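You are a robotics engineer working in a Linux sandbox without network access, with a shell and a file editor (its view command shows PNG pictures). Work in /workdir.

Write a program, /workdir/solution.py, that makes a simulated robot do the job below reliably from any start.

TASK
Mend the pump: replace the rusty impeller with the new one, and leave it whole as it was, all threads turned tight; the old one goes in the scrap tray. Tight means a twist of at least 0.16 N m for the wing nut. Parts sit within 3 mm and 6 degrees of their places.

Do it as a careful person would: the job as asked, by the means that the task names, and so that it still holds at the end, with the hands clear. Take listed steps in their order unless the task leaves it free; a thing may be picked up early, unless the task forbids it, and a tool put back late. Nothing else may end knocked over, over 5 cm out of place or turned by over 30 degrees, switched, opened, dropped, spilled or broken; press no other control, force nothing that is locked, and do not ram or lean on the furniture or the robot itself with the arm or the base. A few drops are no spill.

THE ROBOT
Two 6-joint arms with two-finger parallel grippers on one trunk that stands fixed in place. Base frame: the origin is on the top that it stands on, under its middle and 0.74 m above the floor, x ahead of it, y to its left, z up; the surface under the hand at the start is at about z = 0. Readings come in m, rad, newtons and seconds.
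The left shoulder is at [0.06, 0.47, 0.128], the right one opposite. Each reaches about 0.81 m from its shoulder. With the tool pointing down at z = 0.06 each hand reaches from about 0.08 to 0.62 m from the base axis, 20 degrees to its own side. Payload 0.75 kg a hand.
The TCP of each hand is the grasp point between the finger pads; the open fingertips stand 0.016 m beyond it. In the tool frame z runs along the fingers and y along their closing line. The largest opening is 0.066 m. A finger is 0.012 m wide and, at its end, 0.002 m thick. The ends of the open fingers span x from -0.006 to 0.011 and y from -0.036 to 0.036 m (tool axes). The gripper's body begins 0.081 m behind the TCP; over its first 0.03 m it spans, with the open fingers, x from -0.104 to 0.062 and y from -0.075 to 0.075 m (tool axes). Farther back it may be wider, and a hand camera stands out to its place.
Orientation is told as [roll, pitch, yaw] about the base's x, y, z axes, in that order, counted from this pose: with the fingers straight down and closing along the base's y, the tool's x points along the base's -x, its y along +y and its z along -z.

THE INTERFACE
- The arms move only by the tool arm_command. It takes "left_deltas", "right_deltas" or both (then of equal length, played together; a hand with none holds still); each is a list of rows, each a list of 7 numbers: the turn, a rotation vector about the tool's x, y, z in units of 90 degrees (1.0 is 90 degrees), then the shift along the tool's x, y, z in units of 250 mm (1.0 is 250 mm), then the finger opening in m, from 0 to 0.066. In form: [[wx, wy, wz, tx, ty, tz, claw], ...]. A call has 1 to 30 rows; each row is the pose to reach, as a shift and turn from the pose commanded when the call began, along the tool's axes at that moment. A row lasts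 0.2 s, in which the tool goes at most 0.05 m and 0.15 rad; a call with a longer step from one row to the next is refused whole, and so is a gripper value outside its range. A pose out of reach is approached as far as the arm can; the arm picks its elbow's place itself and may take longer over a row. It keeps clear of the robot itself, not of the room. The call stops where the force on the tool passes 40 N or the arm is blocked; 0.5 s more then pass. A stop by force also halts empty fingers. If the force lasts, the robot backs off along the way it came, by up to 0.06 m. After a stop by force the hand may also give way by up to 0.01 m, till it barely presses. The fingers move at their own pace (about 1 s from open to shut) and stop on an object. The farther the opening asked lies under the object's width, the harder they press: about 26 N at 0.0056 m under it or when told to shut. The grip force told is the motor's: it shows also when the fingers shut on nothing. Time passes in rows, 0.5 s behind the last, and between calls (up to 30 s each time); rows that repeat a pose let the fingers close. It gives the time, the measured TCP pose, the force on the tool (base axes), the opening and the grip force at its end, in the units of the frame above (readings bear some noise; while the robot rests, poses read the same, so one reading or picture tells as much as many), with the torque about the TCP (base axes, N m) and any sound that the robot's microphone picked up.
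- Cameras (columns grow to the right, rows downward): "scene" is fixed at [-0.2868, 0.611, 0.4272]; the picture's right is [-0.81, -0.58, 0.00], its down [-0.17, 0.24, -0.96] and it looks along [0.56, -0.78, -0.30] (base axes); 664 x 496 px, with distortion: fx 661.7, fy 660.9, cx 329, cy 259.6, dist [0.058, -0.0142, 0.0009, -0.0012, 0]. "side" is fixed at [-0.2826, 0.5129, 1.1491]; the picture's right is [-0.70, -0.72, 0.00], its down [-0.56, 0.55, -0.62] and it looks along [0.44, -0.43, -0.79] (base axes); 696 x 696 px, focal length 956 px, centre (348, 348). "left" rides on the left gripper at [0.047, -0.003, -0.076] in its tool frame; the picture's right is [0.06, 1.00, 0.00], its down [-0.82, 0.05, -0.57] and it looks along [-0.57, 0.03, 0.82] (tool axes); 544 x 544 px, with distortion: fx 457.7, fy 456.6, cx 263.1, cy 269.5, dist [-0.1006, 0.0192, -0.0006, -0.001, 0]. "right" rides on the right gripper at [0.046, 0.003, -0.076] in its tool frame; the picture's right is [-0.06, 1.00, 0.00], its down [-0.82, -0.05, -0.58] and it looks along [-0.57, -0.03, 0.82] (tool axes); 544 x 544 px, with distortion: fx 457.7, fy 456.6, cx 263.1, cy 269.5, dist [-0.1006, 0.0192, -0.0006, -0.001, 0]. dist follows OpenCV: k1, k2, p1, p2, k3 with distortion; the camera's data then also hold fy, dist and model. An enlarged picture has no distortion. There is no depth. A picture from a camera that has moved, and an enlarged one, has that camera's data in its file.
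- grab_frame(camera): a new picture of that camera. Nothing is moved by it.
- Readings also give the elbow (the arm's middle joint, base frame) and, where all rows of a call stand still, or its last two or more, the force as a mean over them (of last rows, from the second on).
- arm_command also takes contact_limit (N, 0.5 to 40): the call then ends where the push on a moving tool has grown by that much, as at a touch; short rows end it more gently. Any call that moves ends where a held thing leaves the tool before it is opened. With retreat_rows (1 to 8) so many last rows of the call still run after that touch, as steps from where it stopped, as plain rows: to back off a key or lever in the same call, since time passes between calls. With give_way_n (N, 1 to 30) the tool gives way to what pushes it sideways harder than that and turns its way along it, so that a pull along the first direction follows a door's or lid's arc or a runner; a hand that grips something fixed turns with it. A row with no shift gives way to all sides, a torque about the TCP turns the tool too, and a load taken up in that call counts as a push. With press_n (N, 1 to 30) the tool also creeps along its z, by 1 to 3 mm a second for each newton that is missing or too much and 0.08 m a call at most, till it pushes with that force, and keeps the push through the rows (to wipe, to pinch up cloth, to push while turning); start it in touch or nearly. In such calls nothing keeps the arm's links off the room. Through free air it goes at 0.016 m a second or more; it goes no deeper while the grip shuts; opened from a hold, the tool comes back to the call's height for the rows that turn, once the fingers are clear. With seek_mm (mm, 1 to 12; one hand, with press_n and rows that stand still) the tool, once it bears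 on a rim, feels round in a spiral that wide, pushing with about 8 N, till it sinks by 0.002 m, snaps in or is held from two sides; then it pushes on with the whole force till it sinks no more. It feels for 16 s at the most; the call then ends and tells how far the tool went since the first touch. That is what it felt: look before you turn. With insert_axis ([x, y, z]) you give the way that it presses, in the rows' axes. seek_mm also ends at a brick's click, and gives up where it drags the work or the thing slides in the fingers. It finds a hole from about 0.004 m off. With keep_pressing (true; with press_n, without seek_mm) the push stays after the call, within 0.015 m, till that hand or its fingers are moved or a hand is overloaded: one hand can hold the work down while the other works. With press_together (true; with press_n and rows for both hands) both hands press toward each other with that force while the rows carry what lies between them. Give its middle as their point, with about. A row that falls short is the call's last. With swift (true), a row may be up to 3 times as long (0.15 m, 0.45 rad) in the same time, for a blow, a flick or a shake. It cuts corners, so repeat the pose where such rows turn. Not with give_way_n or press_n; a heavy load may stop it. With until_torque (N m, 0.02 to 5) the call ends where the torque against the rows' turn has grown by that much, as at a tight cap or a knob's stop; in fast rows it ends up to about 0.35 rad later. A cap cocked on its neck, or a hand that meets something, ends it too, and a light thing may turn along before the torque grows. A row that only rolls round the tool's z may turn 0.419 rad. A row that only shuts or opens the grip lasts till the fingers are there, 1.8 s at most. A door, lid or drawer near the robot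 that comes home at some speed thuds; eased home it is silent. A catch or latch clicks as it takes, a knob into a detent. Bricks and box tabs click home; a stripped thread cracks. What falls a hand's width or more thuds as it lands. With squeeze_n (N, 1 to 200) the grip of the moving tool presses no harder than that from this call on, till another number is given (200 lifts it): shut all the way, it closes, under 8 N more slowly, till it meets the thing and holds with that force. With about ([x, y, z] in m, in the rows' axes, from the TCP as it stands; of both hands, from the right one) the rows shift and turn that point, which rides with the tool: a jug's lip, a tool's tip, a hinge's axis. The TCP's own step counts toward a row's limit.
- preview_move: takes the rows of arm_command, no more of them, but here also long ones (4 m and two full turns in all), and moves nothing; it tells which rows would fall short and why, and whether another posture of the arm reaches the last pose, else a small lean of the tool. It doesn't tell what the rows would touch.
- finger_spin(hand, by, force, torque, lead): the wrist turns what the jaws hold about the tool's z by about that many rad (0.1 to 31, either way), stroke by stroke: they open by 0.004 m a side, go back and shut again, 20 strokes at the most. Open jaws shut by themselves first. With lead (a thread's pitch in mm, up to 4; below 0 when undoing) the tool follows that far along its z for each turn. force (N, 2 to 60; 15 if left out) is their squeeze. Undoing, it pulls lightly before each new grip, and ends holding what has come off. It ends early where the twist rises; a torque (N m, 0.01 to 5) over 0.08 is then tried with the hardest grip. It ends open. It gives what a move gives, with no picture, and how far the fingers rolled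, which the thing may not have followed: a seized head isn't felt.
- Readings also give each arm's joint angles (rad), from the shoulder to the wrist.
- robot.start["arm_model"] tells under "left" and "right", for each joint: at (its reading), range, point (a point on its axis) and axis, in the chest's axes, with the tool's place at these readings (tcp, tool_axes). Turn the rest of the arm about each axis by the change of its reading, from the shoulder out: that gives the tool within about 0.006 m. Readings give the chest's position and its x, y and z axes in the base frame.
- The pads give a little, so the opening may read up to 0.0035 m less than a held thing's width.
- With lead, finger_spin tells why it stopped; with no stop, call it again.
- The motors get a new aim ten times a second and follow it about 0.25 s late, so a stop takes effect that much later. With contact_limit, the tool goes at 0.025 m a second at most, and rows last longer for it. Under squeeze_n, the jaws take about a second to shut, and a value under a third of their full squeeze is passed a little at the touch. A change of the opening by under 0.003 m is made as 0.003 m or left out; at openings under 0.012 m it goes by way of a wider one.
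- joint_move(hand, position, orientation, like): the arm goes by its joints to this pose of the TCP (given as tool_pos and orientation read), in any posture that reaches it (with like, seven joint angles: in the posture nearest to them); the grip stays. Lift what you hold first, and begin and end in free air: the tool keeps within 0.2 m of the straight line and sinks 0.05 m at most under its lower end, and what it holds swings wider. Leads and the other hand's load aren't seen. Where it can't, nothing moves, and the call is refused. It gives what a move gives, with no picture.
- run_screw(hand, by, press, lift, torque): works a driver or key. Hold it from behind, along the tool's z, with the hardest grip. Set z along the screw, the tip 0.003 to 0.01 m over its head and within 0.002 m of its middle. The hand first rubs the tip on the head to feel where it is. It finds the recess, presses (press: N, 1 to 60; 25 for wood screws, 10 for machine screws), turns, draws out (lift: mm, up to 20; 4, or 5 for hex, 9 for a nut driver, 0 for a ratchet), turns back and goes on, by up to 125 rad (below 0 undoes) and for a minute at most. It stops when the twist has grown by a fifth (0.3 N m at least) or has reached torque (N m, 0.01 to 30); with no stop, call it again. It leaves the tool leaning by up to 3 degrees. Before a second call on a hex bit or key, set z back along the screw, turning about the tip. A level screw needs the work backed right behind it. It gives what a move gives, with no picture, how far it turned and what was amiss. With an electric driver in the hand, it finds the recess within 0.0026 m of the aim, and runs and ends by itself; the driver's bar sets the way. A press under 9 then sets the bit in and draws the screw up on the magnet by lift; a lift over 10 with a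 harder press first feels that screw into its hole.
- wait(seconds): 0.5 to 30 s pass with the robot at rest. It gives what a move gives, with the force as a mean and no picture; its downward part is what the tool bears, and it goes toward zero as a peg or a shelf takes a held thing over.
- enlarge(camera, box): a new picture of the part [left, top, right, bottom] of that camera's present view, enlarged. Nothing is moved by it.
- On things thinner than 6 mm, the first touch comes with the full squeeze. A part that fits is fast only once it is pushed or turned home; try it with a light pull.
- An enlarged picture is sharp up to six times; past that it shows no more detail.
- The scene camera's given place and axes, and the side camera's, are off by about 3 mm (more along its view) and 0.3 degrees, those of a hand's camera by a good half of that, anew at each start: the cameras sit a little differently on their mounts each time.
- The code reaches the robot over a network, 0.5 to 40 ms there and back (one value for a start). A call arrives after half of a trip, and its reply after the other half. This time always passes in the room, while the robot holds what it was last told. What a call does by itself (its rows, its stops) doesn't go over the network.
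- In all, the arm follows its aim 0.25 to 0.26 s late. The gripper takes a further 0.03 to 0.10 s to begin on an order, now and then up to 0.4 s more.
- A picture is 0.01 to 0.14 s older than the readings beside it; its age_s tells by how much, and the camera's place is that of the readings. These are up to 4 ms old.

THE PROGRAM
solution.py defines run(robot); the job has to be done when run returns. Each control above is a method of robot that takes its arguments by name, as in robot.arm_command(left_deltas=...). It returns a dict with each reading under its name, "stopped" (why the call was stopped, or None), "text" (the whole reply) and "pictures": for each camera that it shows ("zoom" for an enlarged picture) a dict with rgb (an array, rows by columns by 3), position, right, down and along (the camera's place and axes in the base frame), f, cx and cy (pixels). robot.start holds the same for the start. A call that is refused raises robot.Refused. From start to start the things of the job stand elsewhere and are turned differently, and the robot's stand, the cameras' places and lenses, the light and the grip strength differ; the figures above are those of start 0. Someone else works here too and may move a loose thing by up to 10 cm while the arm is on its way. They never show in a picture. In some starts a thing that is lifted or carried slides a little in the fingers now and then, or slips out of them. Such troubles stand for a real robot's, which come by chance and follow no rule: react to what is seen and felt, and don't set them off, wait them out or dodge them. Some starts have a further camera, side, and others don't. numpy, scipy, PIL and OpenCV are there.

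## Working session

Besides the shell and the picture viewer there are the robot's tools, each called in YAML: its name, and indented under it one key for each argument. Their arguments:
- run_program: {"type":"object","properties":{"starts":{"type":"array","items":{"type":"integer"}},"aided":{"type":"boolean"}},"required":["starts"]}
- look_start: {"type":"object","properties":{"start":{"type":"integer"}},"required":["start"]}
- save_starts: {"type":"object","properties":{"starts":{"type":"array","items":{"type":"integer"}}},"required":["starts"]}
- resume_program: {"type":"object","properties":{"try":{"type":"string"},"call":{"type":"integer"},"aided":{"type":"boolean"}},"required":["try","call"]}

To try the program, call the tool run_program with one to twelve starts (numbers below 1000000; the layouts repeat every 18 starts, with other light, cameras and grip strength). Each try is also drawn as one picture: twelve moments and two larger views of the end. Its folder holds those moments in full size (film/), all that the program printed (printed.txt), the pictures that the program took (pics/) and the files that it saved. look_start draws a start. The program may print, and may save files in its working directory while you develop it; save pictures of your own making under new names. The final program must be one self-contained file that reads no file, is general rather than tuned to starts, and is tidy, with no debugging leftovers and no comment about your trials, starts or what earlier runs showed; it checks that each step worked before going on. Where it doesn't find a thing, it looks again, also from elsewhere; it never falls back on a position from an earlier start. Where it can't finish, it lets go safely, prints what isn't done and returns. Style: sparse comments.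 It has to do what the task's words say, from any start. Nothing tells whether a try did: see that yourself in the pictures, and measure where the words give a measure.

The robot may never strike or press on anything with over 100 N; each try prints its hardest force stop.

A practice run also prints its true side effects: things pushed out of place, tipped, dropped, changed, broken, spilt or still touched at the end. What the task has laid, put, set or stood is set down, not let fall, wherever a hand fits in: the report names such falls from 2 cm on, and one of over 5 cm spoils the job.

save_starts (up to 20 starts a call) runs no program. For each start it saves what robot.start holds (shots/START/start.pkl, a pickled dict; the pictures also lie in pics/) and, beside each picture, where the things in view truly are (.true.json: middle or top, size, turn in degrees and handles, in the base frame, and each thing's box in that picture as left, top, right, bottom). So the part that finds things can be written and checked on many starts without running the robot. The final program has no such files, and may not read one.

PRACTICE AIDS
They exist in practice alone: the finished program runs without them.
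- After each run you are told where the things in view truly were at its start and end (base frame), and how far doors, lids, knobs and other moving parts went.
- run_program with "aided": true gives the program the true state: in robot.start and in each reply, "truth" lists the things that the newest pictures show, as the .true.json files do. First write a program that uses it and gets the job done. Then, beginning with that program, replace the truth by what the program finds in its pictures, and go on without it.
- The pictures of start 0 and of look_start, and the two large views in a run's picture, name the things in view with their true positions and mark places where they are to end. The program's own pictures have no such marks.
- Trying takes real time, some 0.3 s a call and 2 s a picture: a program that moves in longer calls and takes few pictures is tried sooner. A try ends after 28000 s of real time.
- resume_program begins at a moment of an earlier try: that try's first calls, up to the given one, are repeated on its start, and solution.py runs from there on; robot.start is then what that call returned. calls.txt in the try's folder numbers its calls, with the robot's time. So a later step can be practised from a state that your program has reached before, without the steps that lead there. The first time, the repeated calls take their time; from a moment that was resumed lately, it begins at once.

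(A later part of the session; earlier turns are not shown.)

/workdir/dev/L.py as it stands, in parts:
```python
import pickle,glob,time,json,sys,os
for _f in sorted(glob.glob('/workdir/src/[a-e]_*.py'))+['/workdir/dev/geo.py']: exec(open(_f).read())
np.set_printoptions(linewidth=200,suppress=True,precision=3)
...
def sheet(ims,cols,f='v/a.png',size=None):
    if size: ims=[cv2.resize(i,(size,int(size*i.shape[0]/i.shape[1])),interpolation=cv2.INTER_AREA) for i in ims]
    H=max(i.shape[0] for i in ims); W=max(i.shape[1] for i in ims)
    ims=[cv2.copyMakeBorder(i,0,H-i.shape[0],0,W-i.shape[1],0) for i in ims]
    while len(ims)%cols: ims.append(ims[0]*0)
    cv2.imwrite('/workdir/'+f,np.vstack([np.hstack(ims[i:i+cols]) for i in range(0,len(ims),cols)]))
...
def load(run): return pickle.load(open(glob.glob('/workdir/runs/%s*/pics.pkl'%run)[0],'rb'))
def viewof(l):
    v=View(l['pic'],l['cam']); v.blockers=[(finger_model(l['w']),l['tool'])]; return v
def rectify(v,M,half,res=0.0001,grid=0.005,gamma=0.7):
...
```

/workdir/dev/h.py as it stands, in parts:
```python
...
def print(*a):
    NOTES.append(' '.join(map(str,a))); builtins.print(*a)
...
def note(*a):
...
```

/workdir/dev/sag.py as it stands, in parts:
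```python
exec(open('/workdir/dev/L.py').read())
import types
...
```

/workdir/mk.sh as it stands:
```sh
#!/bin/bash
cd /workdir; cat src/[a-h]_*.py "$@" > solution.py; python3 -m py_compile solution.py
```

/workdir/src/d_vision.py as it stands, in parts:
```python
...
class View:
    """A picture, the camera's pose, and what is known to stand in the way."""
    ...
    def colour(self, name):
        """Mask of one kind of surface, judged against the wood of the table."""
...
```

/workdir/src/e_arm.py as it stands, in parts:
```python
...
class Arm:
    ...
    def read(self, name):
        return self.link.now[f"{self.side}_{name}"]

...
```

run_program:
  starts: [0,1,2,3,4,5,6,7]
  aided: true

```text
start 0: the program ran to its end; ended at 973 s after 796 calls; force stops 0; side effects: none; picture: runs/034_start0/film.png
truly, at the start (base frame, m): new impeller middle [0.186, -0.137, 0.014], turned 3.0 degrees; pump cover middle [0.31, -0.003, 0.109], turned -90.0 degrees; wing nut middle [0.31, 0.055, 0.113], turned -90.0 degrees; wing nut middle [0.31, -0.061, 0.113], turned -90.0 degrees; rusty impeller middle [0.31, -0.003, 0.094], turned -90.0 degrees; scrap top [0.271, 0.153, 0.004], turned 179.0 degrees; scrap tray middle [0.271, 0.153, 0.014], turned 179.0 degrees; pump leaflet middle [0.614, -0.097, 0.133], turned -93.0 degrees
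truly, at the end (base frame, m): new impeller middle [0.31, -0.003, 0.094], turned 30.0 degrees; pump cover middle [0.31, -0.003, 0.109], turned -90.0 degrees; wing nut middle [0.31, 0.055, 0.113], turned 118.0 degrees; wing nut middle [0.31, -0.061, 0.113], turned 47.0 degrees; rusty impeller middle [0.271, 0.152, 0.018], turned -130.0 degrees; scrap top [0.271, 0.153, 0.004], turned 179.0 degrees; scrap tray middle [0.271, 0.153, 0.014], turned 179.0 degrees
[379] STOP stopped in row 2 (left hand): the held thing left the tool; the commanded pose is now the measured one
[380] TROUBLE scrap the rusty impeller the rusty impeller slipped out of the fingers
[]
[621] STOP stopped in row 6 (left hand): the torque grew by the amount asked; the commanded pose is now the measured one
[784] STOP stopped in row 3 (right hand): the torque grew by the amount asked; the commanded pose is now the measured one

start 1: the program ran to its end; ended at 964 s after 761 calls; force stops 0; side effects: none; picture: runs/034_start1/film.png
truly, at the start (base frame, m): new impeller middle [0.395, -0.327, 0.014], turned 28.0 degrees; pump cover middle [0.26, -0.053, 0.109], turned -90.0 degrees; wing nut middle [0.26, 0.005, 0.113], turned -90.0 degrees; wing nut middle [0.26, -0.111, 0.113], turned -90.0 degrees; rusty impeller middle [0.26, -0.053, 0.094], turned -90.0 degrees; scrap top [0.265, 0.163, 0.004], turned -22.0 degrees; scrap tray middle [0.265, 0.163, 0.014], turned -22.0 degrees; pump leaflet middle [0.565, 0.075, 0.133], turned -90.0 degrees
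truly, at the end (base frame, m): new impeller middle [0.26, -0.053, 0.094], turned 30.0 degrees; pump cover middle [0.26, -0.053, 0.109], turned -90.0 degrees; wing nut middle [0.26, 0.005, 0.113], turned 114.0 degrees; wing nut middle [0.26, -0.111, 0.113], turned 53.0 degrees; rusty impeller middle [0.266, 0.161, 0.018], turned -83.0 degrees; scrap top [0.265, 0.163, 0.004], turned -22.0 degrees; scrap tray middle [0.265, 0.163, 0.014], turned -22.0 degrees
[622] STOP stopped in row 6 (left hand): the torque grew by the amount asked; the commanded pose is now the measured one
[750] STOP stopped in row 3 (right hand): the torque grew by the amount asked; the commanded pose is now the measured one

start 2: the program ran to its end; ended at 1037 s after 860 calls; force stops 0; side effects: none; picture: runs/034_start2/film.png
truly, at the start (base frame, m): new impeller middle [0.282, -0.158, 0.014], turned 107.0 degrees; pump cover middle [0.26, -0.053, 0.109], turned -90.0 degrees; wing nut middle [0.26, 0.005, 0.113], turned -90.0 degrees; wing nut middle [0.26, -0.111, 0.113], turned -90.0 degrees; rusty impeller middle [0.26, -0.053, 0.094], turned -90.0 degrees; scrap top [0.171, 0.138, 0.004], turned -105.0 degrees; scrap tray middle [0.171, 0.138, 0.014], turned -105.0 degrees; pump leaflet middle [0.477, -0.063, 0.133], turned -101.0 degrees
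truly, at the end (base frame, m): new impeller middle [0.26, -0.053, 0.094], turned 30.0 degrees; pump cover middle [0.26, -0.054, 0.109], turned -90.0 degrees; wing nut middle [0.26, 0.005, 0.113], turned 119.0 degrees; wing nut middle [0.26, -0.111, 0.113], turned 52.0 degrees; rusty impeller middle [0.171, 0.137, 0.018], turned -79.0 degrees; scrap top [0.171, 0.138, 0.004], turned -105.0 degrees; scrap tray middle [0.171, 0.138, 0.014], turned -105.0 degrees; tool battery middle [0.28, 0.74, 0.168], turned -90.0 degrees; pump leaflet middle [0.477, -0.063, 0.133], turned -101.0 degrees
[429] TROUBLE scrap the rusty impeller the fingers missed the rusty impeller
[724] STOP stopped in row 6 (left hand): the torque grew by the amount asked; the commanded pose is now the measured one
[848] STOP stopped in row 3 (right hand): the torque grew by the amount asked; the commanded pose is now the measured one

start 3: the program ran to its end; ended at 852 s after 663 calls; force stops 0; side effects: none; picture: runs/034_start3/film.png
truly, at the start (base frame, m): new impeller middle [0.384, -0.203, 0.014], turned 8.0 degrees; pump cover middle [0.31, -0.003, 0.109], turned -90.0 degrees; wing nut middle [0.31, 0.055, 0.113], turned -90.0 degrees; wing nut middle [0.31, -0.061, 0.113], turned -90.0 degrees; scrap top [0.381, 0.133, 0.004], turned -93.0 degrees; scrap tray middle [0.381, 0.133, 0.014], turned -93.0 degrees; pump leaflet middle [0.605, -0.098, 0.133], turned -96.0 degrees
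truly, at the end (base frame, m): new impeller middle [0.31, -0.003, 0.094], turned -31.0 degrees; pump cover middle [0.31, -0.003, 0.109], turned -90.0 degrees; wing nut middle [0.31, 0.055, 0.113], turned 117.0 degrees; wing nut middle [0.31, -0.061, 0.113], turned 50.0 degrees; rusty impeller middle [0.381, 0.133, 0.018], turned -118.0 degrees; scrap top [0.381, 0.133, 0.004], turned -93.0 degrees; scrap tray middle [0.381, 0.133, 0.014], turned -93.0 degrees; tool battery middle [0.33, 0.79, 0.168], turned -90.0 degrees
[524] STOP stopped in row 6 (left hand): the torque grew by the amount asked; the commanded pose is now the measured one
[651] STOP stopped in row 3 (right hand): the torque grew by the amount asked; the commanded pose is now the measured one

start 4: the program ran to its end; ended at 1155 s after 843 calls; force stops 0; side effects: none; picture: runs/034_start4/film.png
truly, at the start (base frame, m): new impeller middle [0.199, -0.182, 0.014], turned -134.0 degrees; pump cover middle [0.31, -0.053, 0.109], turned -90.0 degrees; wing nut middle [0.31, 0.005, 0.113], turned -90.0 degrees; wing nut middle [0.31, -0.111, 0.113], turned -90.0 degrees; rusty impeller middle [0.31, -0.053, 0.094], turned -90.0 degrees; scrap top [0.384, 0.069, 0.004], turned -2.0 degrees; scrap tray middle [0.384, 0.069, 0.014], turned -2.0 degrees; pump leaflet middle [0.591, 0.037, 0.133], turned -94.0 degrees
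truly, at the end (base frame, m): new impeller middle [0.31, -0.053, 0.094], turned -90.0 degrees; pump cover middle [0.31, -0.053, 0.109], turned -90.0 degrees; wing nut middle [0.31, 0.005, 0.113], turned -67.0 degrees; wing nut middle [0.31, -0.111, 0.113], turned 52.0 degrees; rusty impeller middle [0.385, 0.07, 0.018], turned 59.0 degrees; scrap top [0.384, 0.069, 0.004], turned -2.0 degrees; tool battery middle [0.33, 0.74, 0.168], turned -90.0 degrees; scrap tray middle [0.384, 0.069, 0.014], turned -2.0 degrees
[587] TROUBLE screw on the left wing nut the left wing nut was not found
[707] STOP stopped in row 6 (left hand): the torque grew by the amount asked; the commanded pose is now the measured one
[831] STOP stopped in row 3 (right hand): the torque grew by the amount asked; the commanded pose is now the measured one

start 5: the program ran to its end; ended at 972 s after 794 calls; force stops 0; side effects: none; picture: runs/034_start5/film.png
truly, at the start (base frame, m): new impeller middle [0.275, -0.156, 0.014], turned -112.0 degrees; pump cover middle [0.31, -0.003, 0.109], turned -90.0 degrees; wing nut middle [0.31, 0.055, 0.113], turned -90.0 degrees; wing nut middle [0.31, -0.061, 0.113], turned -90.0 degrees; rusty impeller middle [0.31, -0.003, 0.094], turned -90.0 degrees; scrap top [0.356, 0.206, 0.004], turned -82.0 degrees; scrap tray middle [0.356, 0.206, 0.014], turned -82.0 degrees; pump leaflet middle [0.592, -0.075, 0.133], turned -79.0 degrees
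truly, at the end (base frame, m): new impeller middle [0.31, -0.003, 0.094], turned -90.0 degrees; pump cover middle [0.31, -0.003, 0.109], turned -90.0 degrees; wing nut middle [0.31, 0.055, 0.113], turned 105.0 degrees; wing nut middle [0.31, -0.061, 0.113], turned 53.0 degrees; rusty impeller middle [0.356, 0.205, 0.018], turned -129.0 degrees; scrap top [0.356, 0.206, 0.004], turned -82.0 degrees; scrap tray middle [0.356, 0.206, 0.014], turned -82.0 degrees; tool battery middle [0.33, 0.79, 0.168], turned -90.0 degrees
[347] STOP stopped in row 2 (left hand): the held thing left the tool; the commanded pose is now the measured one
[348] TROUBLE scrap the rusty impeller the rusty impeller slipped out of the fingers
[]
[646] STOP stopped in row 7 (left hand): the torque grew by the amount asked; the commanded pose is now the measured one
[783] STOP stopped in row 3 (right hand): the torque grew by the amount asked; the commanded pose is now the measured one

start 6: the program ran to its end; ended at 974 s after 802 calls; force stops 0; side effects: none; picture: runs/034_start6/film.png
truly, at the start (base frame, m): new impeller middle [0.426, -0.166, 0.014], turned 174.0 degrees; pump cover middle [0.26, 0.047, 0.109], turned -90.0 degrees; wing nut middle [0.26, 0.105, 0.113], turned -90.0 degrees; wing nut middle [0.26, -0.011, 0.113], turned -90.0 degrees; rusty impeller middle [0.26, 0.047, 0.094], turned -90.0 degrees; scrap top [0.261, 0.18, 0.004], turned 156.0 degrees; scrap tray middle [0.261, 0.18, 0.014], turned 156.0 degrees; pump leaflet middle [0.48, 0.173, 0.133], turned -81.0 degrees
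truly, at the end (base frame, m): new impeller middle [0.26, 0.047, 0.094], turned 150.0 degrees; pump cover middle [0.26, 0.047, 0.109], turned -90.0 degrees; wing nut middle [0.26, 0.105, 0.113], turned 118.0 degrees; wing nut middle [0.26, -0.011, 0.113], turned 47.0 degrees; rusty impeller middle [0.263, 0.178, 0.018], turned -115.0 degrees; scrap top [0.261, 0.18, 0.004], turned 156.0 degrees; scrap tray middle [0.261, 0.18, 0.014], turned 156.0 degrees; pump leaflet middle [0.48, 0.173, 0.133], turned -81.0 degrees
[601] STOP stopped in row 6 (left hand): the torque grew by the amount asked; the commanded pose is now the measured one
[662] TROUBLE screw on the right wing nut the right wing nut does not catch
[790] STOP stopped in row 3 (right hand): the torque grew by the amount asked; the commanded pose is now the measured one

start 7: the program ran to its end; ended at 956 s after 785 calls; force stops 0; side effects: none; picture: runs/034_start7/film.png
truly, at the start (base frame, m): new impeller middle [0.264, -0.212, 0.014], turned -18.0 degrees; pump cover middle [0.26, 0.047, 0.109], turned -90.0 degrees; wing nut middle [0.26, 0.105, 0.113], turned -90.0 degrees; wing nut middle [0.26, -0.011, 0.113], turned -90.0 degrees; rusty impeller middle [0.26, 0.047, 0.094], turned -90.0 degrees; scrap top [0.168, 0.194, 0.004], turned -55.0 degrees; scrap tray middle [0.168, 0.194, 0.014], turned -55.0 degrees; pump leaflet middle [0.565, 0.125, 0.133], turned -90.0 degrees
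truly, at the end (base frame, m): new impeller middle [0.26, 0.047, 0.094], turned -31.0 degrees; pump cover middle [0.26, 0.047, 0.109], turned -90.0 degrees; wing nut middle [0.26, 0.105, 0.113], turned 115.0 degrees; wing nut middle [0.26, -0.011, 0.113], turned 51.0 degrees; rusty impeller middle [0.168, 0.192, 0.018], turned -115.0 degrees; scrap top [0.168, 0.194, 0.004], turned -55.0 degrees; scrap tray middle [0.168, 0.194, 0.014], turned -55.0 degrees; pump leaflet middle [0.565, 0.125, 0.133], turned -90.0 degrees
[425] STOP stopped in row 2 (left hand): the held thing left the tool; the commanded pose is now the measured one
[426] TROUBLE fit the new impeller the new impeller slipped out of the fingers
[]
[649] STOP stopped in row 5 (left hand): the torque grew by the amount asked; the commanded pose is now the measured one
[774] STOP stopped in row 3 (right hand): the torque grew by the amount asked; the commanded pose is now the measured one
```

```bash
cd /workdir && f(){ echo "== $1"; grep -v -E 'shut|push' runs/034_start$1/notes.txt | grep -B$2 -A$3 TROUBLE | cut -c1-150; }; f 0 14 10; f 5 8 8; f 2 8 8; f 6 6 10; f 7 6 8
```

```text
== 0
[271] set down right wing nut [ 0.5  0.8  0.9  0.1 -0.2 -0. ]
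[274] ==== s2, t=368
[283] grip cover score 0.40 share 0.65 [-0.2 -0.1  0.3 -0.1 -0.1 -0.3] | true [ 0.2 -0.1  0.   0.  -0.1 -0.6] tilt 0
[285] grip cover score 0.42 share 0.66 [-0.  -0.   0.   0.   0.   0.2] | true [-0.7 -1.2  0.9 -0.1  0.  -0.7] tilt 0
[287] set down cover [ 0.6  0.8  0.5 -0.1 -0.1  0. ]
[290] ==== s3, t=389
[294] seat rusty impeller score 0.26 share 0.97 [ 0.3 -0.1 -0.1  0.2  0.1  0.4] | true [ 0.3 -0.1 -0.1  0.2  0.1  0.1] tilt 0
[306] impeller at 0.0010
[321] rocked 0.0055 [ 1.8 -0.3  4.1  2.6  1.5  0. ] 6.3963 5.6845
[328] impeller at 0.0035
[346] rocked 0.0057 [ 1.4  1.5  6.6 -2.3 -1.3  0. ] 7.5708 6.4648
[355] impeller at 0.0067
[373] rocked 0.0056 [ 2.   2.   9.6 -2.4 -1.3  0.3] 7.8244 7.0301
[379] STOP stopped in row 2 (left hand): the held thing left the tool; the commanded pose is now the measured one
[380] TROUBLE scrap the rusty impeller the rusty impeller slipped out of the fingers
[380] ==== trouble4_0, t=481
[]
[384] seat rusty impeller score 0.27 share 1.00 [ 0.  -0.  10.  -0.6 -0.3  3.4] | true [ 0.  -0.   1.  -0.6 -0.3  0.1] tilt 2
[391] impeller at 0.0104
[408] rocked 0.0244 [ 4.3 -7.3 32.4 -0.7 -0.3  0.1] 6.2999 7.4046
[411] grip rusty impeller score 0.24 share 0.79 [ 0.3  0.1 -0.8  0.2  0.7  2.7] | true [ 0.4  0.2  0.9 -0.   0.9 -0.4] tilt 0
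[413] inspect scrap tray score 0.45 share 0.49 [-0.2 -0.2 -0.  -0.   0.1 -1.7] | true [-1.4 -0.3  0.   0.1  0.  -0.7] tilt 0
[415] grip rusty impeller score 0.23 share 0.79 [ 0.2  0.   0.  -0.3 -0.5  0.5] | true [-0.8 -0.6  0.6 -0.4 -0.5 -0.4] tilt 1
[417] set down rusty impeller [ 0.7 -1.2  0.2 -0.  -0.3 -0. ]
[420] ==== s4, t=524
== 5
[268] ==== s3, t=374
[272] seat rusty impeller score 0.33 share 0.96 [ 0.3  0.  -0.2  0.3  0.   0.5] | true [ 0.3  0.  -0.2  0.3  0.   0.7] tilt 0
[279] impeller at 0.0002
[293] rocked 0.0058 [-0.3  1.1  3.5 -2.7 -1.7 -0.2] 5.7242 5.7898
[310] impeller at 0.0025
[326] rocked 0.0058 [-2.5 -0.1  5.9 -2.3 -1.4 -0.4] 6.5529 5.8807
[338] impeller at 0.0052
[347] STOP stopped in row 2 (left hand): the held thing left the tool; the commanded pose is now the measured one
[348] TROUBLE scrap the rusty impeller the rusty impeller slipped out of the fingers
[348] ==== trouble4_0, t=456
[]
[352] seat rusty impeller score 0.30 share 1.00 [-0.1 -0.1  4.2  0.   0.1  0.6] | true [-0.1 -0.1 -1.8  0.   0.1  0.9] tilt 3
[361] impeller at 0.0059
[378] rocked 0.0056 [-0.6 -1.5  8.7  2.3  0.9 -0.3] 7.3998 7.1854
[383] impeller at 0.0099
[397] rocked 0.0055 [-2.6  0.1 12.9 -2.4 -1.4 -0.4] 5.9458 6.7090
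[400] grip rusty impeller score 0.30 share 0.76 [-0.4 -0.4 -0.3 -0.7  0.9  3.2] | true [-0.1 -0.3  0.6 -0.8  0.3  0.4] tilt 1
== 2
[331] rocked 0.0055 [-0.1  1.2  2.9 -2.4  1.1  0.4] 7.9136 8.3883
[339] impeller at 0.0021
[359] rocked 0.0060 [-0.1  1.8  5.7 -2.3  1.2  0.5] 8.4400 8.4463
[366] impeller at 0.0057
[385] rocked 0.0058 [-0.8 -1.2  8.9  2.6 -1.3  0.3] 7.5842 9.3152
[394] impeller at 0.0080
[414] rocked 0.0069 [-0.3  2.  13.3 -2.2  1.   0.3] 7.2580 9.4231
[426] impeller at 0.0105
[429] TROUBLE scrap the rusty impeller the fingers missed the rusty impeller
[429] ==== trouble4_0, t=521
[432] seat rusty impeller score 0.22 share 0.99 [-0.4  0.2 12.4  0.1 -0.2 -1.1] | true [ 0.6  1.2  1.4  0.1 -0.2 -2.2] tilt 6
[440] impeller at 0.0095
[456] rocked 0.0184 [ 4.3 11.2 26.6  0.6 -0.3  0.3] 5.7886 9.4122
[459] grip rusty impeller score 0.28 share 0.76 [ 0.1 -0.1  0.5  0.5  0.8  0.6] | true [-0.3 -0.4  0.3  0.2  0.5  0.3] tilt 1
[461] grip rusty impeller score 0.29 share 0.76 [-0.  -0.   0.1 -0.5 -0.3  1.3] | true [ 0.8 -0.6 -0.9 -0.4 -0.3  1.2] tilt 1
[463] set down rusty impeller [-0.1  1.2 -0.1 -0.1  0.2  0.3]
[470] inspect rusty impeller score 0.32 share 1.00 [-1.4 -0.4 -1.3 -0.   0.1 10.7] | true [-0.5  0.7 -1.3 -0.1  0.   0.7] tilt 0
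== 6
[631] grip right wing nut score 0.33 share 0.99 [ 1.4 -1.5  2.8  2.2  2.4  0.2] | true [ 0.1 -0.8  1.2  2.6  2.2  0.6] tilt 5
[631] pump pump score 0.35 share 0.47 [-0.5 -0.2 -0.3  0.  -0.1 -0.1]
[644] grip right wing nut score 0.32 share 0.99 [ 0.2 -0.5  0.6 -0.6  0.2 -0.1] | true [ 1.2 -1.6  2.  -0.2 -0.   0.1] tilt 2
[644] pump pump score 0.32 share 0.48 [-0.6 -0.3 -0.5  0.  -0.  -0. ]
[659] on stud 0.0122 [ 2.4 -1.  12.2 -0.6 -0.6  0.1]
[662] pull 0.0094
[662] TROUBLE screw on the right wing nut the right wing nut does not catch
[662] ==== trouble8_0, t=802
[664] grip right wing nut score 0.37 share 0.97 [-0.8  1.2 -2.   2.2  2.1  1.5] | true [-0.1 -0.   0.1  2.6  1.7  0.6] tilt 4
[664] pump pump score 0.34 share 0.49 [-0.3 -0.  -0.7  0.  -0.  -0. ]
[677] grip right wing nut score 0.38 share 0.98 [-0.1  0.2 -0.2  0.7  0.4  0. ] | true [-0.1 -0.3 -0.2  0.8  0.4  0.6] tilt 1
[677] pump pump score 0.34 share 0.49 [-0.1  0.   0.2  0.1 -0.2 -0. ]
[693] on stud 0.0074 [-0.   0.2  7.4 -0.6 -0.1  0.2]
[696] pull 0.0001
[790] STOP stopped in row 3 (right hand): the torque grew by the amount asked; the commanded pose is now the measured one
[792] twist 0.2400 109.4974
[793] twist 0.4000 107.4905
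== 7
[393] inspect new impeller score 0.41 share 1.00 [-0.1 -0.1 -0.3 -0.1  0.  12.2] | true [-6.1 -0.6 -0.3 -0.1 -0.   0.2] tilt 0
[405] grip new impeller score 0.36 share 0.78 [-0.7 -0.2  1.   0.   0.5  0.8] | true [-6.3 -1.2  0.5 -0.3  0.5  0.8] tilt 0
[407] grip new impeller score 0.38 share 0.78 [ 0.3 -0.1 -0.5  0.5 -0.6 -0.1] | true [-1.7  4.2  0.8  0.9 -0.2  0.9] tilt 0
[409] set down new impeller [ 1.1  1.6  1.7  0.4 -0.5  0.2]
[416] inspect new impeller score 0.38 share 1.00 [ 2.5 -4.7 -1.3  0.  -0.  11.6] | true [ 1.1 -0.3 -1.3  0.  -0.  -0.4] tilt 0
[425] STOP stopped in row 2 (left hand): the held thing left the tool; the commanded pose is now the measured one
[426] TROUBLE fit the new impeller the new impeller slipped out of the fingers
[426] ==== trouble5_0, t=529
[]
[430] inspect new impeller score 0.40 share 1.00 [-0.7  0.1 -1.1  0.  -0.   9.1] | true [ 0.4 -0.1 -1.1  0.  -0.   0.1] tilt 0
[441] grip new impeller score 0.34 share 0.76 [ 0.1 -0.2 -0.2  0.2 -0.4  0.1] | true [ 0.7  0.2 -1.6  0.5 -0.5  0.2] tilt 0
[443] grip new impeller score 0.32 share 0.77 [-1.  -0.3  1.7 -1.   0.4  0.7] | true [-0.2  0.1  0.4 -1.   0.2  0.4] tilt 0
[443] pump pump score 0.43 share 0.47 [ 0.3  0.4 -0.2  0.  -0.1  0. ]
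[456] grip new impeller score 0.32 share 0.77 [-0.  0. -0. -0.  0. -0.] | true [-0.1  0.4  0.9  0.  -0.2  0.9] tilt 1
[456] pump pump score 0.44 share 0.45 [ 0.2  0.2  0.   0.  -0.1  0. ]
```

```bash
cd /workdir && grep -v -E 'shut|push' runs/034_start4/notes.txt | sed -n '/==== s6/,/==== s7/p' | cut -c1-150 | head -50; grep -h -E 'on stud|cover -?0|impeller at' runs/034_start{1,3,6}/notes.txt | cut -c1-100 | paste -sd' ' ; grep -h twist runs/034*/notes.txt | paste -sd' '; grep -h 'seat .* nut' runs/034*/notes.txt | cut -c1-130 | awk 'NR%4==0 || NR%4==3'
```

```text
[506] ==== s6, t=628
[510] inspect left wing nut score 0.02 share 1.00 [10.3 10.3  0.1 -0.   0.  23.1] | true [-34.5 -20.    0.2  -0.   -0.   11.1] tilt 0
[510] inspect left wing nut score 0.17 share 0.91 [100.7 -13.   -0.1   0.    0.  -16.2] | true [ 56.  -43.2   0.    0.    0.  -28.2] tilt 0
[512] inspect left wing nut score 0.13 share 0.87 [-9.7 -2.1 -0.1 -0.  -0.  41.6] | true [ 59.2 -43.4   0.    0.   -0.   29.6] tilt 0
[512] inspect left wing nut score 0.17 share 0.86 [ 78.3   1.3   0.2  -0.    0.  -31.9] | true [147.2 -39.9   0.3   0.    0.  -43.8] tilt 0
[514] inspect left wing nut score 0.14 share 0.88 [ 10.9  -1.5  -0.    0.    0.  -43.2] | true [145.8 -42.7   0.1   0.   -0.  -55.2] tilt 0
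[514] inspect left wing nut score 0.12 share 0.91 [ 12.3   0.1  -0.2   0.   -0.  -59.1] | true [147.2 -41.2  -0.1  -0.   -0.  -71.1] tilt 0
[520] inspect left wing nut score 0.13 share 0.93 [-9.8 -7.6 -0.1  0.  -0.  68.6] | true [ 53.1 -54.8   0.    0.    0.   56.6] tilt 0
[520] inspect left wing nut score 0.30 share 0.06 [  6.9 -94.4  -0.   -0.    0.  -52.2] | true [-61.2 107.4   0.1  -0.    0.  -66.2] tilt 0
[524] inspect left wing nut score 0.14 share 0.87 [-10.2   0.4  -0.1  -0.   -0.  -42.8] | true [-72.3 106.1   0.   -0.   -0.  -56.8] tilt 0
[524] inspect left wing nut score 0.37 share 0.09 [ 1.5 97.9 -0.1  0.   0.  50.6] | true [ 70.4 -45.3   0.   -0.    0.   38.6] tilt 0
[527] inspect left wing nut score 0.13 share 0.87 [-9.7 -2.  -0.   0.  -0.  41.8] | true [ 59.2 -43.2   0.1   0.    0.   29.8] tilt 0
[527] inspect left wing nut score 0.15 share 0.81 [ 74.4 -14.5   0.    0.   -0.  -81.1] | true [143.3 -55.8   0.1  -0.   -0.   87. ] tilt 0
[530] inspect left wing nut score 0.15 share 0.87 [ -4.1   0.3  -0.1  -0.   -0.  -45.1] | true [-72.2 106.    0.    0.   -0.  -59.1] tilt 0
[530] inspect left wing nut score 0.45 share 0.06 [ 8.3 99.5 -0.   0.   0.  65.7] | true [ 71.2 -43.8   0.1  -0.    0.   53.7] tilt 0
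[533] inspect left wing nut score 0.13 share 0.87 [-9.8 -2.2 -0.1  0.  -0.  40.6] | true [ 59.1 -43.4   0.    0.    0.   28.6] tilt 0
[533] inspect left wing nut score 0.16 share 0.86 [75.4 -2.6  0.2 -0.  -0.  59.1] | true [144.3 -43.9   0.3   0.    0.   47. ] tilt 0
[535] inspect left wing nut score 0.13 share 0.88 [ 10.6  -1.2  -0.    0.    0.  -42.8] | true [145.5 -42.5   0.1   0.   -0.  -54.8] tilt 0
[535] inspect left wing nut score 0.12 share 0.87 [ 11.8   0.6  -0.   -0.   -0.  -10.4] | true [146.7 -40.7   0.1  -0.    0.  -22.4] tilt 0
[537] inspect left wing nut score 0.13 share 0.88 [ 1.3 -1.4 -0.1  0.   0.  79.1] | true [148.2 -42.7   0.   -0.    0.   67.1] tilt 0
[537] inspect left wing nut score 0.12 share 0.96 [-10.5   7.4   0.2   0.    0.  -31.4] | true [136.4 -33.8   0.3   0.   -0.  -43.4] tilt 0
[545] inspect left wing nut score 0.08 share 1.00 [ 9.4 -5.   0.  -0.   0.   4.2] | true [216.3  73.7   0.1   0.    0.   -7.8] tilt 0
[549] inspect left wing nut score 0.10 share 0.92 [ -6.2   9.9  -0.   -0.    0.  -72.1] | true [152.7 -61.3   0.1   0.    0.  -84. ] tilt 0
[549] inspect left wing nut score 0.11 share 0.91 [-11.6  37.9   0.    0.    0.   -3.2] | true [147.3 -33.3   0.1   0.   -0.  -15.2] tilt 0
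[551] inspect left wing nut score 0.12 share 0.87 [ -1.    5.8  -0.1   0.   -0.  -34.4] | true [145.9 -41.4   0.   -0.   -0.  -46.4] tilt 0
[554] inspect left wing nut score 0.09 share 0.18 [ -1.3  -4.2   0.    0.   -0.  -46.5] | true [-39.4  47.6   0.1   0.   -0.  -60.5] tilt 0
[554] inspect left wing nut score 0.13 share 0.50 [-33.   55.1  -0.   -0.    0.   -1.6] | true [-71.1 106.9   0.1  -0.    0.  -15.6] tilt 0
[556] inspect left wing nut score 0.15 share 0.87 [ -4.1   0.   -0.1  -0.    0.  -44.8] | true [-72.2 105.8  -0.   -0.    0.  -58.8] tilt 0
[556] inspect left wing nut score 0.32 share 0.05 [ 6.  99.9 -0.   0.  -0.  54.2] | true [ 68.9 -43.3   0.1   0.    0.   42.2] tilt 0
[559] inspect left wing nut score 0.13 share 0.87 [-9.7 -1.9 -0.1 -0.   0.  40.5] | true [ 59.2 -43.2   0.    0.   -0.   28.5] tilt 0
[559] inspect left wing nut score 0.15 share 0.88 [78.5  1.   0.1 -0.   0.  74.1] | true [147.4 -40.3   0.2  -0.   -0.   62.1] tilt 0
[564] inspect left wing nut score 0.12 share 0.93 [ 4.3  4.7 -0.1 -0.   0.  66.6] | true [ 20.2 116.4   0.   -0.    0.   52.6] tilt 0
[576] inspect left wing nut score 0.05 share 1.00 [-11.  -10.8   0.1  -0.   -0.  -69.4] | true [184.9 -37.1   0.2   0.   -0.  -83.4] tilt 0
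[578] inspect left wing nut score 0.01 share 1.00 [ 2.6 -3.1  0.   0.   0.  70.5] | true [228.5 -71.4   0.1   0.    0.   56.5] tilt 0
[584] inspect left wing nut score 0.11 share 1.00 [ 8.7  1.8 -0.1 -0.   0.  -3.6] | true [323.5 212.6   0.    0.    0.  -15.6] tilt 0
[584] inspect left wing nut score 0.11 share 1.00 [ 8.7  1.8 -0.  -0.   0.  -3.6] | true [323.6 212.6   0.1   0.    0.  -15.6] tilt 0
[587] inspect left wing nut score 0.03 share 1.00 [-11.5   2.6   0.   -0.    0.  -65.2] | true [333.4 267.3   0.1   0.    0.  -77.1] tilt 0
[587] TROUBLE screw on the left wing nut the left wing nut was not found
[587] ==== trouble7_0, t=810
[589] inspect left wing nut score 0.02 share 1.00 [10.3 11.9  0.2 -0.  -0.  42.3] | true [-34.5 -18.4   0.3   0.   -0.   30.2] tilt 0
[589] inspect left wing nut score 0.42 share 1.00 [44.3 29.6  0.   0.  -0.  11.8] | true [-0.4 -0.7  0.1 -0.  -0.  -0.2] tilt 0
[591] inspect left wing nut score 0.21 share 1.00 [ 0.7 -0.1 -0.1  0.  -0.  23.3] | true [ 0.3 -0.8 -0.   0.   0.  11.2] tilt 0
[591] inspect left wing nut score 0.41 share 1.00 [ 0.7 -0.2  0.1 -0.  -0.  11.7] | true [ 0.3 -0.9  0.2 -0.   0.  -0.3] tilt 0
[602] grip left wing nut score 0.40 share 0.97 [ 1.   0.  -0.1 -0.1 -0.3 -0.3] | true [ 1.4 -0.8  0.4 -0.6  0.3 -0.5] tilt 0
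[605] grip left wing nut score 0.39 share 0.97 [-0.  -0.2  0.6 -0.3 -0.2  0.1] | true [-0.4 -0.7  1.8 -0.9  1.3 -0.4] tilt 1
[605] pump pump score 0.47 share 0.28 [ 0.   0.2 -0.3 -0.  -0.  -0. ]
[610] grip left wing nut score 0.39 share 0.97 [-0.  -0.1  0.1 -0.1 -0.2  0.1] | true [ 0.  -0.5  1.8 -0.2 -0.3 -0.1] tilt 1
[610] pump pump score 0.47 share 0.26 [ 0.3  0.3 -0.2  0.  -0.  -0. ]
[617] on stud 0.0084 [-0.1 -0.7  8.4  0.2 -0.9 -0.4]
[620] pull 0.0002
[263] shut cover 0.0292 [287] impeller at 0.0009 [314] impeller at 0.0040 [342] impeller at 0.0082 [370] impeller at 0.0125 [466] impeller at 0.0009 [478] shut cover 0.0292 [497] cover 0.0001 [ 0.1 -0.5  0.1 -0.2 -0.1 -0.1] [537] on stud 0.0075 [ 0.   0.3  7.5  0.4 -0.1 -0.1] [662] on stud 0.0090 [ 0.3  0.   9.  -0.5  0.2  0.2] [271] shut cover 0.0293 [295] impeller at 0.0003 [365] impeller at 0.0011 [377] shut cover 0.0290 [408] cover -0.0001 [-0.5 -0.6 -0.1  0.   0.2 -0.1] [436] on stud 0.0086 [ 0.  -0.5  8.6  0.2 -0.2 -0.2] [567] on stud 0.0083 [ 0.5 -0.6  8.3  0.  -0.1 -0.1] [281] shut cover 0.0292 [304] impeller at 0.0009 [329] impeller at 0.0025 [345] impeller at 0.0061 [363] impeller at 0.0113 [438] impeller at 0.0011 [450] shut cover 0.0292 [482] cover -0.0003 [ 0.2  0.1 -0.3  0.  -0.  -0.1] [513] on stud 0.0086 [-0.4 -0.5  8.6  0.4  0.1  0.3] [659] on stud 0.0122 [ 2.4 -1.  12.2 -0.6 -0.6  0.1] [693] on stud 0.0074 [-0.   0.2  7.4 -0.6 -0.1  0.2]
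[623] twist 0.1900 -4.8556 [624] twist 0.2500 -6.9234 [625] twist 0.4600 -8.9903 [786] twist 0.2500 106.4843 [787] twist 0.3800 104.3091 [788] twist 0.4200 102.5343 [624] twist 0.2500 -11.3095 [625] twist 0.4800 -12.7484 [752] twist 0.2700 109.6027 [753] twist 0.4200 107.7120 [726] twist 0.1400 -5.8634 [727] twist 0.2100 -7.8117 [728] twist 0.4700 -9.8168 [850] twist 0.2800 109.2998 [851] twist 0.4000 107.4101 [852] twist 0.4300 105.1197 [526] twist 0.1400 -5.8380 [527] twist 0.2900 -7.5479 [528] twist 0.4300 -9.3234 [653] twist 0.2500 108.2153 [654] twist 0.3500 106.4984 [655] twist 0.4500 104.0921 [709] twist 0.3000 -10.0479 [710] twist 0.3600 -12.1660 [711] twist 0.4400 -14.1194 [833] twist 0.2600 110.1177 [834] twist 0.3700 108.5701 [835] twist 0.4600 106.2793 [648] twist 0.1500 -17.7702 [649] twist 0.2100 -19.8273 [650] twist 0.3700 -21.5430 [651] twist 0.4100 -23.7186 [785] twist 0.3400 108.0766 [786] twist 0.4700 106.1852 [603] twist 0.1800 -2.5491 [604] twist 0.3400 -4.7248 [605] twist 0.4900 -6.9602 [792] twist 0.2400 109.4974 [793] twist 0.4000 107.4905 [794] twist 0.4100 105.3053 [651] twist 0.3500 1.4509 [652] twist 0.4400 -0.6121 [776] twist 0.2400 107.4498 [777] twist 0.4100 105.5576
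[631] seat left wing nut score 0.32 share 1.00 [ 0.6 -0.2 -1.4 -0.1 -0.3 28.5] | true [ 0.9 -0.2 -1.3  0.5  0.   0.2] tilt 0
[794] seat right wing nut score 0.46 share 1.00 [  0.1  -0.    0.3  -0.4  -0.2 137.2] | true [-0.2 -0.   0.4  0.  -0.4 -0.1] tilt 
[631] seat left wing nut score 0.37 share 1.00 [ 0.4  0.2 -1.4 -0.1 -0.6 23.9] | true [ 0.6  0.2 -1.3 -0.9 -0.1 -0.3] tilt 0
[759] seat right wing nut score 0.39 share 1.00 [ -0.4   0.2   0.3  -0.1  -0.2 142.5] | true [-0.6  0.2  0.4  0.1 -0.1 -0.7] tilt 
[734] seat left wing nut score 0.31 share 1.00 [ 1.8 -0.1 -4.2 -0.1 -0.3 29.5] | true [ 1.9 -0.1 -4.1  0.5 -0.   0.4] tilt 0
[858] seat right wing nut score 0.39 share 1.00 [  0.2   0.2  -0.2   0.5  -0.6 141.6] | true [ 0.1  0.2 -0.1  0.5  0.2 -0.5] tilt 
[534] seat left wing nut score 0.36 share 1.00 [ 1.  -0.2 -1.9 -0.  -0.5 27.6] | true [ 0.9 -0.2 -1.8  0.7  0.1  0.6] tilt 0
[661] seat right wing nut score 0.41 share 1.00 [ -0.2   0.1  -0.1  -0.   -0.3 139.6] | true [-0.1  0.1 -0.   0.2 -0.1 -0.3] tilt 
[717] seat left wing nut score 0.37 share 1.00 [ 0.6 -0.3 -1.7  0.3  0.1 23.7] | true [ 0.7 -0.3 -1.6  0.3  0.1  0.6] tilt 0
[841] seat right wing nut score 0.43 share 1.00 [ -0.1   0.2  -0.1   0.2  -0.4 141.6] | true [-0.2  0.2  0.   0.4  0.  -0.5] tilt 
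[657] seat left wing nut score 0.44 share 1.00 [ 0.3 -0.2 -0.5 -0.2 -0.4 14.9] | true [ 0.1 -0.2 -0.4  0.7 -0.2  0.1] tilt 0
[792] seat right wing nut score 0.41 share 1.00 [ -0.   -0.2  -0.3   0.   -0.5 142.7] | true [ 0.2 -0.2 -0.2  0.4 -0.1 -0.1] tilt 
[611] seat left wing nut score 0.40 share 1.00 [-0.3 -0.1  0.3 -0.2  0.  27.8] | true [-0.4 -0.1  0.4 -0.   0.3  0. ] tilt 0
[800] seat right wing nut score 0.38 share 1.00 [ -0.4  -0.4  -0.4  -0.8   0.3 137.4] | true [-0.3 -0.4 -0.3 -0.4 -0.5  0.5] tilt 
[658] seat left wing nut score 0.32 share 1.00 [-2.4  1.   3.8 -0.1  0.9 23.7] | true [-2.2  1.   3.9  1.3  0.5 -0.5] tilt 0
[783] seat right wing nut score 0.42 share 1.00 [ -0.5   0.1   0.4  -0.2  -0.4 140.8] | true [-0.6  0.1  0.5  0.2 -0.2 -0.4] tilt 
```

```bash
cd /workdir && python3 - <<'EOF'
s=open('dev/L.py').read()
s=s.replace("def viewof(l):\n","def pic(l):\n    p=dict(l['pic'])\n    if p['rgb'] is None: p['rgb']=cv2.imdecode(p['jpg'],1)\n    return p\ndef viewof(l):\n    if 'cam' not in l: return View(pic(l))\n").replace("v=View(l['pic'],l['cam'])","v=View(pic(l),l['cam'])").replace("[a-e]_*.py","[a-h]_*.py")
s+="def note(*a): pass\n"
open('dev/L.py','w').write(s)
EOF
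cat > dev/t1.py <<'EOF'
exec(open('/workdir/dev/L.py').read())
L,k=load('034_start4'); ims=[]
for l in L:
    if l['n'] in (510,512,516,517,518,589):
        v=viewof(l); im=v.rgb[:,:,::-1].copy(); m=im.copy(); m[v.colour('wood')]=(0,80,0); m[v.colour('grey')]=(255,0,255); ims+= [im,m]; print(l['n'],l['h'])
sheet(ims,4,size=450)
EOF
python3 dev/t1.py
```

```text
510 left
512 left
516 left
517 scene
518 side
589 left
```

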